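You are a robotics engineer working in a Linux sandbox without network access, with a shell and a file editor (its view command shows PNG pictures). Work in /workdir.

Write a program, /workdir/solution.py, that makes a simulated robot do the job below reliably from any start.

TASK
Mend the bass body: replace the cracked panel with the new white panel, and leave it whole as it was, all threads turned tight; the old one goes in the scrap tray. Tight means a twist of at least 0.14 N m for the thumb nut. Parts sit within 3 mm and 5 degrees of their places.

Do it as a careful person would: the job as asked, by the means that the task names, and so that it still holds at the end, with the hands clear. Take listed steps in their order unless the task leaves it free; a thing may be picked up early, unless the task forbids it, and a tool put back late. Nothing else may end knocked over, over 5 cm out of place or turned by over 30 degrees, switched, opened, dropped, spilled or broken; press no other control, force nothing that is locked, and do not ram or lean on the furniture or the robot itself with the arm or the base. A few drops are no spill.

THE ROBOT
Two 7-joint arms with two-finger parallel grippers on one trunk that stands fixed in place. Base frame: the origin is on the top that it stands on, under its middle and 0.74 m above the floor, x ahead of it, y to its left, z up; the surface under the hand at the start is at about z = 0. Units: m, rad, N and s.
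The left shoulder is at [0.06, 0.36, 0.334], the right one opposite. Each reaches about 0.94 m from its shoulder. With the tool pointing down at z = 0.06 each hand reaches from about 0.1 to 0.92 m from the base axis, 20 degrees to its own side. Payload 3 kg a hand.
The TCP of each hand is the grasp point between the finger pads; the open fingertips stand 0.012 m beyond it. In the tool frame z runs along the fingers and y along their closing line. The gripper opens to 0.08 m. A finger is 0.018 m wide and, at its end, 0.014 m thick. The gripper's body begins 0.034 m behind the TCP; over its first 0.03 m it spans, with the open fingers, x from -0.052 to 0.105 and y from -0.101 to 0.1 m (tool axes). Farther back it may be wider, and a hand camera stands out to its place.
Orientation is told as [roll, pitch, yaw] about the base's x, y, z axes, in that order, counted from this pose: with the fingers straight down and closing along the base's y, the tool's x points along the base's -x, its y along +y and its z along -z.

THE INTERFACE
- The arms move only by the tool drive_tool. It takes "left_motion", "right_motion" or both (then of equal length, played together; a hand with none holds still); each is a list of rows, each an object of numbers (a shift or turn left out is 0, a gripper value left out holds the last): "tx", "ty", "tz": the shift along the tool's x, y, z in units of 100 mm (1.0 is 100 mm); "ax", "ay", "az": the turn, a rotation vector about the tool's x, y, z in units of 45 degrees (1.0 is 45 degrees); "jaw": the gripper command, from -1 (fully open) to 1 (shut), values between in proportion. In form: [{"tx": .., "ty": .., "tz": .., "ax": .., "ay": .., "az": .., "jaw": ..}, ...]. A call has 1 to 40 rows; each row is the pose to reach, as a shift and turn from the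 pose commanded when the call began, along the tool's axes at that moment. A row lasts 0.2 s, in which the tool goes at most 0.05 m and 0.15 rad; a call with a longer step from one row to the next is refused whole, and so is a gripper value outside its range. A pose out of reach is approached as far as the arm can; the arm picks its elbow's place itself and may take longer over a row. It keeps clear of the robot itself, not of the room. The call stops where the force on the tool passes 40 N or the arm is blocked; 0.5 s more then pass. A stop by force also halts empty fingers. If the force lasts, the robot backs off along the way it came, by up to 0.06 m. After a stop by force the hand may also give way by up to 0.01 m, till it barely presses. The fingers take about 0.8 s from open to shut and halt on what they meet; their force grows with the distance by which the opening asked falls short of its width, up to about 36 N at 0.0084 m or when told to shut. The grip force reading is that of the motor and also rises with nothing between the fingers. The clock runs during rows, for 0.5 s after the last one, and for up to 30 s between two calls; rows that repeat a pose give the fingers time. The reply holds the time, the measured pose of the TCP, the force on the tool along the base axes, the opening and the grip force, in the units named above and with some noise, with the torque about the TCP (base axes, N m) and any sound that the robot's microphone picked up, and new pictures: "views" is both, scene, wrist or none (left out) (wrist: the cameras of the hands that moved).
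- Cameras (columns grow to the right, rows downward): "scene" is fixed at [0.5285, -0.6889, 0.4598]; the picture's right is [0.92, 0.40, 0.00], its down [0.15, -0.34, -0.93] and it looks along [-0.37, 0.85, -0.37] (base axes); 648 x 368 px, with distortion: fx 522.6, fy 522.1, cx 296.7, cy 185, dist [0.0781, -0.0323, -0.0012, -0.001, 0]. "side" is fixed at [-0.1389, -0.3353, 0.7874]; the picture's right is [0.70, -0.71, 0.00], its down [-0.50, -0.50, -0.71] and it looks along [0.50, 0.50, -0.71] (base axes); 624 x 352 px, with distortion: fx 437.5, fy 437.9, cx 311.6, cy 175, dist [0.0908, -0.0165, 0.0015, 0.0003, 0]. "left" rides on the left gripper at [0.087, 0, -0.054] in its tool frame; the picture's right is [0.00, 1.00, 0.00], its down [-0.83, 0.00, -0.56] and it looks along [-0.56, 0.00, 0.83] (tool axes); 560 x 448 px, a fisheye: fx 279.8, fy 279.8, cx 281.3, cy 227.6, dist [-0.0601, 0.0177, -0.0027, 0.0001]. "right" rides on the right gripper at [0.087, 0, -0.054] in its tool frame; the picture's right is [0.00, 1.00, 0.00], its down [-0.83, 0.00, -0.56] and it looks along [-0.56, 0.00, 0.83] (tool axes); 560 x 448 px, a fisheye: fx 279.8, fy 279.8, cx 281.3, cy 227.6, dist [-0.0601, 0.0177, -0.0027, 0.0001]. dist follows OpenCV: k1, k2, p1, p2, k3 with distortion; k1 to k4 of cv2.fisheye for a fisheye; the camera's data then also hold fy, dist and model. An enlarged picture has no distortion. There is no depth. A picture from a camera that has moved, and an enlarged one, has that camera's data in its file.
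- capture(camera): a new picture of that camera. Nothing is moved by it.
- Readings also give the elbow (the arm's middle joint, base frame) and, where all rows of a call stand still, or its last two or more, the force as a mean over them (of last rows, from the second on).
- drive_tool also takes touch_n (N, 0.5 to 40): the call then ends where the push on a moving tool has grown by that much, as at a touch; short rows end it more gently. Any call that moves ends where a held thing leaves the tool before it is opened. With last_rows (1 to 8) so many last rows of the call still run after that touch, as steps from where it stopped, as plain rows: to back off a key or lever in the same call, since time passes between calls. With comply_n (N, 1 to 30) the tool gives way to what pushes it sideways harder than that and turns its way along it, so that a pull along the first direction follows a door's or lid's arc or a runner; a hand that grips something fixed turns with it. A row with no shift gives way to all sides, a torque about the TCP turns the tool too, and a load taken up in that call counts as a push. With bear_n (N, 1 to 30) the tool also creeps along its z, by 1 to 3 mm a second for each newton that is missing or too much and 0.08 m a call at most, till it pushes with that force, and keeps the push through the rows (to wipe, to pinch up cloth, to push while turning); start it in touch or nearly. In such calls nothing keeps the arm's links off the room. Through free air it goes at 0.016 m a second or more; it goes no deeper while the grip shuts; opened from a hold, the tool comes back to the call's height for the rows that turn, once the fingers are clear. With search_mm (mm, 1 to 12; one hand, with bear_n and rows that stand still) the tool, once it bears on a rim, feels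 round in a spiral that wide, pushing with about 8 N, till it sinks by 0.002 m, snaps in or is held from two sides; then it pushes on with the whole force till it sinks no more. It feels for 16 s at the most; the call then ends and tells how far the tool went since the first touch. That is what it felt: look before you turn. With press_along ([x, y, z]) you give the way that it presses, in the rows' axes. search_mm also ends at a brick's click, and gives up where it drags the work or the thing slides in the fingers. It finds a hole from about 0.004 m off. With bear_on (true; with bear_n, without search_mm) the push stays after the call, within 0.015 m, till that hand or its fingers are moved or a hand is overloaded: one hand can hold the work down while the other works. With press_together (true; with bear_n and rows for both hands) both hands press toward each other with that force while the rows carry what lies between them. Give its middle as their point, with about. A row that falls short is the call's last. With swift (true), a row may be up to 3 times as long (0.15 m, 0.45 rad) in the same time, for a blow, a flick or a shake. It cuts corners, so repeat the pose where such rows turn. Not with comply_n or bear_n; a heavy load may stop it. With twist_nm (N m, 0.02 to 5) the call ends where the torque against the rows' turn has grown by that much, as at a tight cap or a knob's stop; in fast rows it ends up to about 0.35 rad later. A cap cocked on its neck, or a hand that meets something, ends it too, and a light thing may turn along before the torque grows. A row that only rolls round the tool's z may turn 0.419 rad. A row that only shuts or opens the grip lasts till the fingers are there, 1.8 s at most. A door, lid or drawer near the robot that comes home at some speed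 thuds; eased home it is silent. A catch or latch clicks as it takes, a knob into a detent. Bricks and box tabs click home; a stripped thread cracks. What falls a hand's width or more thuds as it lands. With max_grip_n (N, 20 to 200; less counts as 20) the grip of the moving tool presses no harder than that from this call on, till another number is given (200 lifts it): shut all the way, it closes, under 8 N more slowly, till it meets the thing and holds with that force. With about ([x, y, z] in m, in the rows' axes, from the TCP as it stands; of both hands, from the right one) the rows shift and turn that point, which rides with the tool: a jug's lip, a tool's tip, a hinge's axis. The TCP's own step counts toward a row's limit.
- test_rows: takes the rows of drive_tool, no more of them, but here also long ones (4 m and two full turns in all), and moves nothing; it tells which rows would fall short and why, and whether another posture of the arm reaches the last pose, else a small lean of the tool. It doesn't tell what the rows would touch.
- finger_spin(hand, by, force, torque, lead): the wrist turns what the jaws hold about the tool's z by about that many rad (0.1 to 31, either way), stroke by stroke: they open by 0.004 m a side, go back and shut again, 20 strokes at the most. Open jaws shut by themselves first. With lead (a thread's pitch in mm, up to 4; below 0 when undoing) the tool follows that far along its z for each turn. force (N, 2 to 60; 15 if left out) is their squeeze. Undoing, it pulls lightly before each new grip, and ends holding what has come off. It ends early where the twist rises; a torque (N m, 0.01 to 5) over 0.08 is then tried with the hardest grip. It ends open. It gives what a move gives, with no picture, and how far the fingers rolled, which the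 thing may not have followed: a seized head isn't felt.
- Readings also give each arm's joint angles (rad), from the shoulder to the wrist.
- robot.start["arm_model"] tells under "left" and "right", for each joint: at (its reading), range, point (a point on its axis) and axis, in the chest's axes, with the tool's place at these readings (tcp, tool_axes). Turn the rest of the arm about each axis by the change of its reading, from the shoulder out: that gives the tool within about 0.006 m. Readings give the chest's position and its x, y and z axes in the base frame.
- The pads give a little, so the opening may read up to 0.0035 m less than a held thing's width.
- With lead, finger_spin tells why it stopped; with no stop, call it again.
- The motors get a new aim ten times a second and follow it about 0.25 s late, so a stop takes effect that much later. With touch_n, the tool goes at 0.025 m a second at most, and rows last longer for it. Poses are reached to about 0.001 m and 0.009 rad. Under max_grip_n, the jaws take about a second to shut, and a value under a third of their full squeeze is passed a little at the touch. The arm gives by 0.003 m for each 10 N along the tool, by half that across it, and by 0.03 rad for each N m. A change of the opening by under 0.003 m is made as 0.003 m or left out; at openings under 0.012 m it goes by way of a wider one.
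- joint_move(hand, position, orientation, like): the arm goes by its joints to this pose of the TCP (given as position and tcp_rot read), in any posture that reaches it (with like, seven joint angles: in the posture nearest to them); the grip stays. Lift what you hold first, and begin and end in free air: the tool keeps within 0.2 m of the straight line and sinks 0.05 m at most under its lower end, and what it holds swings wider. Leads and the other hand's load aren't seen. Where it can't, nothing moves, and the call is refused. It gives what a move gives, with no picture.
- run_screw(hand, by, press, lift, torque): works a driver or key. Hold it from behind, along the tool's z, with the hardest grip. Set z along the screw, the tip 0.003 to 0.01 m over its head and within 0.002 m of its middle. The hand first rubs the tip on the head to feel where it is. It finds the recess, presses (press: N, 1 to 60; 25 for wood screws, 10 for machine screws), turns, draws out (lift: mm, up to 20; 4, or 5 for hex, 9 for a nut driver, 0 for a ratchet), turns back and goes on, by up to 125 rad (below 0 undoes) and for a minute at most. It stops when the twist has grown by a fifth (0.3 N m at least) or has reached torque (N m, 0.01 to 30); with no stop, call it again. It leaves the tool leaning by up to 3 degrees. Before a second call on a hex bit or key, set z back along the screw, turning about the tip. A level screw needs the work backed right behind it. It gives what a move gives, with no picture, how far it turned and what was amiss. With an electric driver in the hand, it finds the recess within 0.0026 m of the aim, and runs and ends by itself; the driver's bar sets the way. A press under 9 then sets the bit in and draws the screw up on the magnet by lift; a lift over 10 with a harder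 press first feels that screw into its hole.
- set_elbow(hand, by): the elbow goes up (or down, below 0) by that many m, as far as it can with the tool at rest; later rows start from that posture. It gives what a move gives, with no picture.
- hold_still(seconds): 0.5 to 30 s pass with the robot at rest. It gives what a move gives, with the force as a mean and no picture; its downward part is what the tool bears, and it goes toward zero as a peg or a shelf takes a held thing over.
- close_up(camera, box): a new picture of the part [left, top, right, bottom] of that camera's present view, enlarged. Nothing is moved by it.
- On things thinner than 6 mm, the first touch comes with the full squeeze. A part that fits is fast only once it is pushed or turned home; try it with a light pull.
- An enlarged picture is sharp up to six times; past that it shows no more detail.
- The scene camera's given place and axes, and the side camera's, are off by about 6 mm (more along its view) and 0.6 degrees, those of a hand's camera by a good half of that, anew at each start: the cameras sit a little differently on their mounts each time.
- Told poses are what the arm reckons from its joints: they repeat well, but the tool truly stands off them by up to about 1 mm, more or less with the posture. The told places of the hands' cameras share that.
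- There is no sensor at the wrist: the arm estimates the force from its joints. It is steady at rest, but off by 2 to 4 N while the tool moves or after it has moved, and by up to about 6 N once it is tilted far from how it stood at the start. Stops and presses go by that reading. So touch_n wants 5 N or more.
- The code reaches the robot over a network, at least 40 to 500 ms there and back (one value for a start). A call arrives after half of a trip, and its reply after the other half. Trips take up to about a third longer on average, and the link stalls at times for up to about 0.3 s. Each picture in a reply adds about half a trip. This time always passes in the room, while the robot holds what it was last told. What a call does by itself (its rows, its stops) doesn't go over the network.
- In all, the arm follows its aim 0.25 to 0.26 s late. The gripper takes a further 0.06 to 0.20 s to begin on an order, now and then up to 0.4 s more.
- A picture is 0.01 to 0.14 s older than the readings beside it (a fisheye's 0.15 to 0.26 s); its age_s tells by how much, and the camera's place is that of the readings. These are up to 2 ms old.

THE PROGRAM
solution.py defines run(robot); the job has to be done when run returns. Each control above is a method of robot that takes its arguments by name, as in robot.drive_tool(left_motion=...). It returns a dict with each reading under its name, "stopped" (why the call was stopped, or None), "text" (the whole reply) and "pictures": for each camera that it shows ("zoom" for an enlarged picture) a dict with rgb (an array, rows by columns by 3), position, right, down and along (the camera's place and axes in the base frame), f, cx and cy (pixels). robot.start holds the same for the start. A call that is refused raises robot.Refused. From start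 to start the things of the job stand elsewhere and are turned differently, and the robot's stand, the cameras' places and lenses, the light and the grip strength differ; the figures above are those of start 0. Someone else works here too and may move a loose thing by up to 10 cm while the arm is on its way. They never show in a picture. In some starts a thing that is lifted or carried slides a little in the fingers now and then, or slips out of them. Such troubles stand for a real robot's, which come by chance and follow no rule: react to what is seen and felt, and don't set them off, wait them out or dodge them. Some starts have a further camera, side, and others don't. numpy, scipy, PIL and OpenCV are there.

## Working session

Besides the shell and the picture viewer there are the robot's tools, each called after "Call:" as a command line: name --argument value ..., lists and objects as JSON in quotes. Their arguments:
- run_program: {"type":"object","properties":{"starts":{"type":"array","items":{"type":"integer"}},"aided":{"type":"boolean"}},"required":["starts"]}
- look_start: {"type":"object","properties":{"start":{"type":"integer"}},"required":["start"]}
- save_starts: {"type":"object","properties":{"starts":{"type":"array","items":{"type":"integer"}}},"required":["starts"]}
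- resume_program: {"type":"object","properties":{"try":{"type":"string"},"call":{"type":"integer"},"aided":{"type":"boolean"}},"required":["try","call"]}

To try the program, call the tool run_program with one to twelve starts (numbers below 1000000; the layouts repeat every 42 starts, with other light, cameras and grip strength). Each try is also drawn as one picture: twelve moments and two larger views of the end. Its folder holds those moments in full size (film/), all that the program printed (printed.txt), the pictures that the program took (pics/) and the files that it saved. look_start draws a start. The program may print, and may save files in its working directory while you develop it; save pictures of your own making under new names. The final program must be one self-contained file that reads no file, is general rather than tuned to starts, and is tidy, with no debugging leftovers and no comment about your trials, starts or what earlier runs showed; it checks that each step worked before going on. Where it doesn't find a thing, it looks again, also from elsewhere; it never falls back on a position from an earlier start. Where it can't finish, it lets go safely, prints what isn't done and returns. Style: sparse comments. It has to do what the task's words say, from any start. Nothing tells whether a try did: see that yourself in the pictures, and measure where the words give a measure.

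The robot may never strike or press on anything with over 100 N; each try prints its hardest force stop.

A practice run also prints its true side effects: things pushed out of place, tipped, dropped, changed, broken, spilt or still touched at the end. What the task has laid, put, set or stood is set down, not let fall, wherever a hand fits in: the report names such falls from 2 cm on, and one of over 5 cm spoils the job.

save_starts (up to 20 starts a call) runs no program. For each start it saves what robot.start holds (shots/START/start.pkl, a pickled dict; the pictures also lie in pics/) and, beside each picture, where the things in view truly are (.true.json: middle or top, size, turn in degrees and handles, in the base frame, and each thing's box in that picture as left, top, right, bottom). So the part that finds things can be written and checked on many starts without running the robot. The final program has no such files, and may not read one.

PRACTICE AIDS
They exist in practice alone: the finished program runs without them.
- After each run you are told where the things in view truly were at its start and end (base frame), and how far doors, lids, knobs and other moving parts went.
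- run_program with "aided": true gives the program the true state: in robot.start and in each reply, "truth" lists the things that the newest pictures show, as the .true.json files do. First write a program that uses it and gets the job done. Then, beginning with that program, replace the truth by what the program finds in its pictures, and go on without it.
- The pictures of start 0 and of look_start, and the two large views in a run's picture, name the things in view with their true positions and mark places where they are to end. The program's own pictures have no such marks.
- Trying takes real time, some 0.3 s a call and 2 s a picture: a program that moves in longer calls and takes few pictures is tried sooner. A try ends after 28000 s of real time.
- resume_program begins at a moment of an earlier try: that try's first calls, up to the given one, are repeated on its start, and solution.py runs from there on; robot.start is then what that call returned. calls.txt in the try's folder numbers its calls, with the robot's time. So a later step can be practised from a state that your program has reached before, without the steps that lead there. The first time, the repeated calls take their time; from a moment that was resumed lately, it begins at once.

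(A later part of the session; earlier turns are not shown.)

View /workdir/v/m.png

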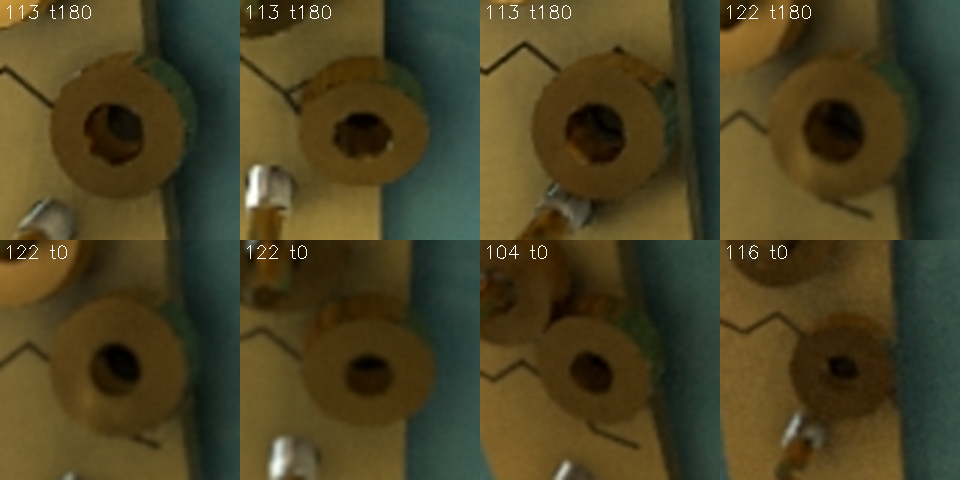

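```bash
cd /workdir && ls && wc -l src/*.py && cat build.sh && cat src/hand.py
```

```text
__pycache__
build.sh
dev
lay.py
mont.py
pics
runs
shots
solution.py
src
src_v1
start0
v
  128 src/aid1.py
   86 src/aid2.py
   45 src/dev.py
  207 src/hand.py
  662 src/job.py
    4 src/sab.py
   18 src/t1.py
   20 src/t2.py
   24 src/t3.py
   18 src/t4.py
   17 src/t5.py
   17 src/t6.py
   27 src/t7.py
   13 src/t8.py
   51 src/t9.py
  289 src/view.py
 1626 total
#!/bin/bash
cd /workdir
if [ "$1" = final ]; then cat src/hand.py src/view.py src/job.py | grep -v '#DEV' > solution.py
else cat src/hand.py src/dev.py src/view.py src/job.py $1 > solution.py; fi
python3 -m py_compile solution.py && python3 -m pyflakes solution.py 2>/dev/null
true
"""Mend the bass body: swap the cracked control panel for the white one.

The left hand takes off the switch tip, knobs and thumb nuts, stands them on the body and puts them back;
the right hand moves the two panels. Things are found by fitting their outlines in the hand cameras' pictures.
"""
import math

import cv2
import numpy as np
from scipy.spatial.transform import Rotation as Rot

DOWN = np.diag([-1.0, 1.0, -1.0])
UP = np.array([0.0, 0.0, 1.0])
QUARTER = math.pi / 2


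class Trouble(Exception):
    """A step did not work."""


class Slipped(Trouble):
    """The held thing has left the fingers."""


class Wound(Trouble):
    """A joint of the arm has come to its end."""


def turn(vector):
    return Rot.from_rotvec(vector).as_matrix()


def spin(angle):
    return turn([0, 0, angle])


def nearest(angle, to, period=2 * math.pi):
    return angle + period * round((to - angle) / period)


def at(p, z):
    return np.array([p[0], p[1], z])


def gap(a, b):
    return math.hypot(a[0] - b[0], a[1] - b[1])


def pose(place, yaw, lean=(0, 0)):
    """A pose of the tool: its place, its yaw (not wrapped) and its lean about the base's x and y."""
    return np.array([*place, yaw, *lean], float)


def axes_of(p):
    return turn([p[4], p[5], 0]) @ spin(p[3]) @ DOWN


def pose_of(place, axes, near):
    m = axes @ DOWN
    yaw = nearest(math.atan2(m[1, 0] - m[0, 1], m[0, 0] + m[1, 1]), near)
    return pose(place, yaw, Rot.from_matrix(m @ spin(-yaw)).as_rotvec()[:2])


def raised(p, height):
    return p + [0, 0, height, 0, 0, 0]


def row(start, end):
    axes = axes_of(start)
    shift = axes.T @ (end[:3] - start[:3]) * 10
    twist = Rot.from_matrix(axes.T @ axes_of(end)).as_rotvec() / (math.pi / 4)
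    return dict(zip(('tx', 'ty', 'tz', 'ax', 'ay', 'az'), map(float, (*shift, *twist))))


def jaw(opening):
    return {'jaw': float(1 - opening / 0.04)}


class Hand:
    """One arm with its camera. aim is the pose last commanded, load the width of what it holds."""

    def __init__(self, robot, side):
        self.robot, self.side, self.reply = robot, side, robot.start
        self.aim, self.load, self.mount = self.pose, None, np.zeros(6)

    def read(self, name):
        return np.array(self.reply[f'{self.side}_{name}'], float)

    @property
    def pose(self):
        q = self.read('joint angles')
        wound = (q[6] - q[0] - q[2]) * (1 if self.side == 'left' else -1)
        return pose_of(self.read('position'), Rot.from_euler('xyz', self.read('tcp_rot')).as_matrix() @ DOWN, wound)

    @property
    def opening(self):
        return float(self.read('opening'))

    def call(self, name, **args):
        try:
            self.reply = getattr(self.robot, name)(**args)
        except self.robot.Refused as refusal:
            raise Trouble(f'a move was refused: {refusal}')
        trace(self, name, args)  #DEV
        return self.reply['stopped'] or ''

    def heard(self, sound):
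        return any(line.startswith('heard') and sound in line for line in self.reply['text'].splitlines())

    def drive(self, rows, end, **args):
        """Play rows that lead to the pose end; tells whether a touch, twist or search that was asked for ended them."""
        start = self.aim
        stopped = self.call('drive_tool', **{f'{self.side}_motion': rows}, **args)
        short = 'out of reach' in self.reply['text']
        now, scale = self.pose, np.array([1, 1, 1, 0.1, 0.1, 0.1])
        now[3] = nearest(now[3], start[3] + (end[3] - start[3]) / 2)
        felt = bool(stopped) and bool(args.keys() & {'touch_n', 'twist_nm', 'search_mm'})
        if felt:
            way = (end - start) * scale
            end = start + (end - start) * ((now - start) * scale @ way) / (way @ way + 1e-12)
        if short or (stopped and 'asked' not in stopped):
            self.aim = now
        else:
            self.aim = end + (0.3 * (now - end) if np.abs((now - end) * scale).max() < 0.002 else 0)
        if self.load and (self.opening < self.load - 0.005 or 'left the tool' in stopped):
            self.load = None
            raise Slipped('a part slipped from the fingers')
        if short and 'at its end' in self.reply['text']:
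            raise Wound(f'a joint of the {self.side} arm is at its end')
        if short or (stopped and not felt):
            raise Trouble(f'the {self.side} hand ' + ('cannot reach there' if short else 'met something'))
        return felt

    def move(self, *stops, step=0.035, opening=None, rest=0, touch=None, picture=False):
        """Go straight from pose to pose; with touch (N), tells whether it touched on the way."""
        path = []
        for start, end in zip((self.aim, *stops), stops):
            way = end - start
            n = max(1, math.ceil(np.linalg.norm(way[:3]) / step), math.ceil((abs(way[3]) + math.hypot(*way[4:])) / 0.13))
            path += [start + way * i / n for i in range(1, n + 1)]
        path += path[-1:] * rest
        while path:
            count = min([40] + [max(i, 1) for i, p in enumerate(path) if abs(p[3] - self.aim[3]) > 2.9])
            part, path = path[:count], path[count:]
            rows = [{**row(self.aim, p), **({} if opening is None else jaw(opening))} for p in part]
            sabotage(self, rows, touch)  #DEV
            args = {'touch_n': touch} if touch else {'views': 'wrist'} if picture and not path else {}
            if self.drive(rows, part[-1], **args):
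                return True
        return False

    def upright(self, z, yaw=None):
        """The pose straight over or under the present one, with the fingers pointing down."""
        return pose(at(self.aim, z), self.aim[3] if yaw is None else yaw)

    def settle(self, to, **args):
        self.move(to, rest=1, **args)
        for _ in range(2):
            if gap(self.pose, to) > 0.0008:
                self.move(to, rest=2)

    def unwind(self):
        """Rise, and bring the arm into a posture like its first."""
        self.move(self.upright(max(self.aim[2], 0.32)))
        self.call('joint_move', hand=self.side, position=self.read('position').tolist(),
                  orientation=self.read('tcp_rot').tolist(), like=list(self.robot.start[f'{self.side}_joint angles']))
        self.aim = self.pose

    def look(self, *stops, **args):
        self.move(*stops, rest=2, picture=True, **args)
        return View(self.reply['pictures'][self.side], self.mount, self.opening > 0.038)

    def reaches(self, poses):
        report = self.robot.test_rows(**{f'{self.side}_motion': [row(self.aim, p) for p in poses]})
        trace_test(report)  #DEV
        return 'would fall short' not in report['text']

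    def open(self, opening):
        self.load = None
        self.drive([jaw(opening)], self.aim)

    def shut(self, width):
        self.drive([jaw(0)], self.aim)
        if not -0.004 < self.opening - width < 0.002:
            raise Trouble('the grasp missed')
        self.load = width

    def grip(self, to, width, slack=0.003):
        """Come down over a thing and shut on it; tells whether the fingers got to within slack of their depth."""
        self.settle(to - [*axes_of(to)[:, 2] * (self.aim[2] - to[2]), 0, 0, 0])
        if self.move(to, step=0.005, touch=10):
            if self.pose[2] > to[2] + slack:
                return False
            self.move(raised(self.aim, 0.001))
        self.shut(width)
        return True

    def probe(self, force):
        """Feel round for a bore, then push with this force."""
        self.drive([{}, {}], self.aim, bear_n=force, search_mm=5)

    def roll(self, angle, sink=0.0, step=0.41, before=(), after=(), **args):
        """Turn about the tool's z (above 0 clockwise) while going along it by sink."""
        n = max(1, math.ceil(abs(angle) / step))
        rows = [{'az': float(angle * i / n / (math.pi / 4)), 'tz': float(sink * 10 * i / n)} for i in range(1, n + 1)]
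        rows = [*before, *rows, *({**rows[-1], **extra} for extra in after)]
        return self.drive(rows, self.aim - [0, 0, sink, angle, 0, 0], **args)
```

```bash
cd /workdir && cat src/view.py
```

```text
# Colours are [log brightness, log red/green, log green/blue].
TEAL = np.array([4.54, -0.33, 0.10])


class Shape:
    """A convex solid about its middle, with its colour and that colour's spread."""

    def __init__(self, name, points, colour, spread):
        self.name, self.points = name, np.asarray(points, float)
        self.colour, self.spread = np.array(colour), np.array(spread)
        self.half = self.points.max(0)
        self.round = self.half[0] < 0.02

    def likeness(self, tones):
        return np.exp(-0.5 * np.sum(((tones - self.colour) / self.spread) ** 2, -1))


def turned(profile):
    """Points of a solid of revolution from (radius, height) pairs in mm."""
    a = np.linspace(0, 2 * math.pi, 40, endpoint=False)
    return np.array([[r * math.cos(t), r * math.sin(t), z] for r, z in profile for t in a]) / 1000


def slab(length, width, height, corner):
    """Points of a box with rounded upright edges, sizes in mm."""
    ring = [[math.copysign(length / 2 - corner, math.cos(t)) + corner * math.cos(t),
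             math.copysign(width / 2 - corner, math.sin(t)) + corner * math.sin(t)]
            for k in range(4) for t in k * QUARTER + np.linspace(0.001, QUARTER - 0.001, 6)]
    return np.array([[x, y, z] for x, y in ring for z in (-height / 2, height / 2)]) / 1000


POSTS = (-0.072, -0.024, 0.024, 0.072)  # along a panel; the first is the switch
HOLE = 0.0046
OLD_PANEL = Shape('cracked panel', slab(192, 42, 8, 8), [4.35, 0.25, 0.80], [0.45, 0.12, 0.16])
NEW_PANEL = Shape('white panel', slab(192, 42, 8, 8), [5.10, 0.05, 0.20], [0.35, 0.10, 0.14])
TRAY = Shape('scrap tray', slab(237, 98, 25, 10), [3.90, 1.10, 0.35], [0.60, 0.30, 0.25])
TIP = Shape('switch tip', turned([(7, -10), (6.9, 6.3), (5.8, 8), (3, 9.4), (0, 10)]), [3.96, 0.66, 1.48], [0.6, 0.18, 0.5])
KNOB = Shape('dome knob', turned([(10.7, -9), (10.5, 6.3), (7, 7.9), (0, 9)]), [3.10, 0.10, 0.20], [0.45, 0.3, 0.3])
NUT = Shape('thumb nut', turned([(10.8, -4), (10.8, 4)]), [4.10, 0.28, 1.10], [0.9, 0.22, 0.42])


class Thing:
    """A shape at a pose, with the holes that show in it. sure is the share of its outline that the last fit found."""

    def __init__(self, shape, place, axes=None, holes=()):
        self.shape, self.place, self.holes = shape, np.array(place, float), holes
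        self.axes = np.eye(3) if axes is None else np.array(axes)
        self.sure = 0.0

    @property
    def yaw(self):
        return math.atan2(self.axes[1, 0], self.axes[0, 0])

    @property
    def tilt(self):
        return math.acos(np.clip(self.axes[2, 2], -1, 1))

    @property
    def foot(self):
        return self.place[2] + np.min(self.shape.points @ self.axes[2])

    def point(self, *local):
        return self.place + self.axes @ local

    def shifted(self, change):
        return Thing(self.shape, self.point(*change[:3]), self.axes @ turn(change[3:]), self.holes)


def tones(rgb):
    log = np.log(rgb + 4.0)
    return np.stack([log.mean(-1), log[..., 0] - log[..., 1], log[..., 1] - log[..., 2]], -1)


class View:
    """A picture of a hand camera. mount corrects its told pose: a shift and a turn in its own axes."""

    def __init__(self, picture, mount, fingers_apart=False):
        self.rgb, self.fingers_apart = np.asarray(picture['rgb'], np.float32), fingers_apart
        self.told = np.array(picture['position'], float)
        u, _, v = np.linalg.svd(np.array([picture['right'], picture['down'], picture['along']], float).T)
        self.told_axes = u @ v
        self.focal = np.array([picture['f'], picture.get('fy', picture['f'])])
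        self.centre = np.array([picture['cx'], picture['cy']])
        self.dist = picture['dist'] if picture.get('model') == 'fisheye' else None
        self.set_mount(mount)
        all_tones = tones(self.rgb[::4, ::4]).reshape(-1, 3)
        teal = all_tones[(all_tones[:, 1] < -0.18) & (all_tones[:, 0] > 3.6)]
        self.cast = np.clip(np.median(teal, 0) - TEAL, [-0.4, -0.08, -0.08], [0.4, 0.08, 0.08]) if len(teal) > 300 else 0

    def set_mount(self, mount):
        self.eye = self.told + self.told_axes @ mount[:3]
        self.axes = self.told_axes @ turn(mount[3:])

    def project(self, points):
        c = (points - self.eye) @ self.axes
        if self.dist is None:
            return self.centre + self.focal * c[..., :2] / np.maximum(c[..., 2:], 1e-6)
        r = np.hypot(c[..., 0], c[..., 1]) + 1e-12
        a = np.minimum(np.arctan2(r, c[..., 2]), 1.6)
        bent = a * np.polyval([*self.dist[::-1], 1.0], a * a)
        return self.centre + self.focal * c[..., :2] * (bent / r)[..., None]

    def shows(self, points):
        """Which points lie in the picture, and above or between the fingers that fill its lower part."""
        c, pixels = (points - self.eye) @ self.axes, self.project(points)
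        across, down, ahead = np.moveaxis(c, -1, 0)
        inside = np.all((pixels > 4) & (pixels < np.array(self.rgb.shape[1::-1]) - 5), -1)
        between = self.fingers_apart & (np.abs(across) < 0.15 * ahead) & (down < 0.7 * ahead)
        return inside & ((down < 0.26 * ahead) | between) & (ahead > 0.55 * np.linalg.norm(c, axis=-1))

    def in_line(self, a, b):
        """Whether a lies on the line of sight to b."""
        ray = (a - self.eye) / np.linalg.norm(a - self.eye)
        return np.linalg.norm(np.cross(ray, b - self.eye)) < 0.01

    def sample(self, pixels):
        return cv2.remap(self.rgb, pixels.astype(np.float32), None, cv2.INTER_LINEAR, borderMode=cv2.BORDER_REPLICATE)

    def plan(self, middle, half, z, cell):
        """The level plane z about middle as a map: colours, places, and which cells are shown."""
        x, y = (middle[i] + np.arange(-half[i], half[i] + cell / 2, cell) for i in (0, 1))
        places = np.stack([*np.meshgrid(x, y), np.full((len(y), len(x)), z)], -1)
        return self.sample(self.project(places)), places, self.shows(places)

    def sees_bore(self, thing):
        """Whether the top of a standing thing has a dark middle."""
        middle, rim = (self.sample(self.project(turned([(r, 0)]) + thing.place + UP * thing.shape.half[2])[None]).mean()
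                       for r in (2, 7))
        log('BORE', thing.shape.name, middle, rim)  #DEV
        return middle < 0.5 * rim

    def trace(self, thing, ring, count, side):
        """Points along a closed line of the thing, with their pixels and normals (outward for side 1)."""
        ring = np.vstack([ring, ring[:1]])
        way = np.r_[0, np.cumsum(np.linalg.norm(np.diff(ring, axis=0), axis=1))]
        stops = np.linspace(0, way[-1], count, endpoint=False)
        points, before, after = (np.stack([np.interp((stops + d) % way[-1], way, c) for c in ring.T], 1)
                                 for d in (0, -0.0005, 0.0005))
        pixels, a, b = (self.project(p @ thing.axes.T + thing.place) for p in (points, before, after))
        normals = (b - a)[:, ::-1] * [1, -1]
        normals /= np.linalg.norm(normals, axis=1, keepdims=True) + 1e-9
        return points, pixels, normals * side * np.sign(np.sum(normals * (pixels - pixels.mean(0))))

    def outline(self, thing):
        """The shown points of the thing's silhouette (in its own axes), their pixels and outward normals."""
        shape = thing.shape
        rays = shape.points @ thing.axes.T + thing.place - self.eye
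        ahead = np.mean(rays / np.linalg.norm(rays, axis=1, keepdims=True), 0)
        flat = rays @ np.linalg.svd(ahead[None])[2][1:].T / np.maximum(rays @ ahead, 1e-4)[:, None]
        hull = shape.points[cv2.convexHull(np.float32(flat * 1000), returnPoints=False)[:, 0]]
        lines = [self.trace(thing, hull, 70 if shape.round else 200, 1)]
        lines += [self.trace(thing, turned([(HOLE * 1000, 4)]) + [u, 0, 0], 20, -1) for u in thing.holes]
        points, pixels, normals = (np.vstack(part) for part in zip(*lines))
        height = points @ thing.axes[2] if shape.round else points[:, 2]
        clear_of_foot = height > -0.8 * shape.half[2]  # shadows and reflections blur the foot
        keep = self.shows(points @ thing.axes.T + thing.place) & clear_of_foot
        return points[keep], pixels[keep], normals[keep]

    def edges(self, thing, reach):
        """Where the picture has the thing's edge, within reach pixels of its outline."""
        points, pixels, normals = self.outline(thing)
        if len(points) == 0:
            return points, pixels, normals, 0
        steps = np.arange(-reach - 3, reach + 3.1, 0.5)
        lines = pixels[:, None] + steps[:, None] * normals[:, None]
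        along = normals[:, None, ::-1] * [1, -1]
        rgb = sum(self.sample(lines + d * along) for d in (-1, 0, 1)) / 3
        slope = np.linalg.norm(rgb[:, 8:-4] - rgb[:, 4:-8], axis=-1)
        inner, outer = (thing.shape.likeness(tones(part) - self.cast)
                        for part in ((rgb[:, :-12] + rgb[:, 2:-10]) / 2, (rgb[:, 12:] + rgb[:, 10:-2]) / 2))
        score = slope * np.sqrt(inner) * np.clip(1.2 - outer / (inner + 1e-6), 0.1, 1)
        score *= np.exp(-0.5 * (steps[6:-6] / reach) ** 2)
        rows, last = np.arange(len(points)), slope.shape[1] - 2
        best = np.clip(score.argmax(1), 1, last)
        good = score[rows, best] > 4
        for _ in range(2):
            best = np.clip(best + np.stack([slope[rows, best + d] for d in (-1, 0, 1)]).argmax(0) - 1, 1, last)
        low, top, high = (slope[rows, best + d] for d in (-1, 0, 1))
        good &= (top >= low) & (top >= high)
        offset = steps[6:-6][best] + 0.25 * (high - low) / np.maximum(2 * top - low - high, 1e-6)
        return points[good], (pixels + offset[:, None] * normals)[good], normals[good], len(points)


# How far a pose may be off, in shift and turn along its own axes; zero holds it.
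UPRIGHT = np.array([0.01, 0.01, 0, 0, 0, 0])
LOOSE = np.array([0.01, 0.01, 0.004, 0, 0, 0])
LEVEL = np.array([0.01, 0.01, 0, 0, 0, 0.1])
TILTED = np.array([0.01, 0.01, 0.005, 0.03, 0.03, 0.05])
FREE = np.array([0.015, 0.015, 0.015, 0.2, 0.2, 0.2])
IN_HAND = np.array([0.008, 0.0007, 0.004, 0.01, 0.1, 0.01])
MOUNT_PLAY = np.array([0.003, 0.003, 0.003, 0.008, 0.008, 0.008])
NEAR, WIDE = (9, 5, 3, 2), (20, 14, 9, 5, 3, 2)  # pixels within which edges are sought, round by round


def fit(views, things, play, reaches=NEAR, mount=None):
    """Move the things (and the camera's mount, if given) till their outlines lie on the pictures' edges."""
    play = np.vstack([np.broadcast_to(play, (len(things), 6)), MOUNT_PLAY * (mount is not None), np.zeros(6)])
    play[-1, :len(things)] = 0.4  # pixels by which blur may swell an outline
    free, change = play > 0, np.zeros_like(play)

    def posed():
        if mount is not None:
            for view in views:
                view.set_mount(mount + change[-2])
        return [thing.shifted(c) for thing, c in zip(things, change)]

    def misses(found):
        now = posed()
        return [np.sum((view.project(points @ now[k].axes.T + now[k].place) - pixels) * normals, 1) + change[-1, k]
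                for view, k, (points, pixels, normals, _) in found]

    def residuals(x, found):
        change[free] = x * play[free]
        return np.concatenate(misses(found))

    x = np.zeros(free.sum())
    for reach in reaches:
        found = [(view, k, view.edges(thing, reach)) for k, thing in enumerate(posed()) for view in views]
        miss = residuals(x, found)
        slopes = np.stack([(residuals(x + d, found) - miss) / 0.01 for d in 0.01 * np.eye(len(x))], 1)
        step = np.zeros_like(x)
        for scale in np.array([1, 0.5, 0.3, 0.2, 0.2, 0.2]) * reach:
            weighted = slopes.T / (1 + ((miss + slopes @ step) / scale) ** 2) ** 2 / (0.5 * reach) ** 2
            step = -np.linalg.solve(weighted @ slopes + np.eye(len(x)), weighted @ miss + x)
        x += step
        residuals(x, found)
    result, hits, seen = posed(), np.zeros(len(things)), np.zeros(len(things))
    for miss, (_, k, edges) in zip(misses(found), found):
        hits[k] += np.sum(np.abs(miss) < 1)
        seen[k] += edges[3]
    for k, thing in enumerate(result):
        thing.sure = hits[k] / max(seen[k], 50)
        thing.swell = change[-1, k]  #DEV
    return result if mount is None else (result, mount + change[-2])


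def best_fit(views, guesses, play, reaches=NEAR):
    return max((fit(views, [guess], play, reaches)[0] for guess in guesses), key=lambda thing: thing.sure)


def search(view, shape, middle, half, z, count=1):
    """The likeliest level poses of a shape at height z about middle, best first."""
    cell = 0.0015 if shape.round else 0.003
    rgb, places, shown = view.plan(middle, np.add(half, shape.half[0] + 0.01), z, cell)
    like, backdrop = (s.likeness(tones(rgb) - view.cast) for s in (shape, OLD_PANEL))
    if shape is NUT:  # brass is close to the cracked panel's colour
        like = like ** 2 / (like + 4 * backdrop + 1e-9)
    like = np.float32(np.sqrt(like) * shown)
    n = int((shape.half[0] + 0.025) / cell)
    x, y = np.meshgrid(*[np.arange(-n, n + 1) * cell] * 2)
    best, angle = np.full(like.shape, -1.0), np.zeros(like.shape)
    for yaw in [0.0] if shape.round else np.arange(0, math.pi, math.pi / 48):
        u, v = x * math.cos(yaw) + y * math.sin(yaw), y * math.cos(yaw) - x * math.sin(yaw)
        out = np.hypot(x, y) - shape.half[0] if shape.round else np.maximum(abs(u) - shape.half[0], abs(v) - shape.half[1])
        core, rim = out < 0, (out > 0.003) & (out < 0.012)
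        score = cv2.filter2D(like, -1, np.float32(core / core.sum() - rim / rim.sum()), borderType=cv2.BORDER_CONSTANT)
        angle[score > best] = yaw
        best = np.maximum(best, score)
    found = []
    for _ in range(count):
        i = np.unravel_index(best.argmax(), best.shape)
        if best[i] < (0.12 if shape.round else 0.2):
            break
        found.append(Thing(shape, places[i], spin(angle[i])))
        found[-1].sure = best[i]
        best[np.linalg.norm(places - places[i], axis=-1) < 2 * shape.half[1]] = -1
    return found


def in_any_attitude(views, guess):
    """The best fit of a thing that may have fallen; it counts as level unless another attitude fits clearly better."""
    shape = guess.shape
    if shape is TRAY:
        return best_fit(views, [guess], LEVEL, WIDE)
    if shape.round:
        level = best_fit(views, [Thing(shape, guess.place)], FREE * [1, 1, 1, 0, 0, 0], WIDE)
        others = [spin(a) @ turn([0, QUARTER, 0]) for a in np.arange(8) * math.pi / 4] + [guess.axes]
    else:
        level = best_fit(views, [Thing(shape, guess.place, spin(guess.yaw), POSTS)], FREE * [1, 1, 1, 0, 0, 1], WIDE)
        others = [guess.axes @ turn([0, pitch, 0]) for pitch in (-0.3, 0, 0.3)]
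    if level.sure > 0.95:
        return level
    others, sight = [Thing(shape, guess.place, axes, level.holes) for axes in others], views[0].eye - guess.place
    for other in others:
        other.place += sight / sight[2] * (guess.foot - other.foot) * shape.round
    other = best_fit(views, others, FREE, WIDE)
    return other if other.sure > level.sure + 0.08 else level
```

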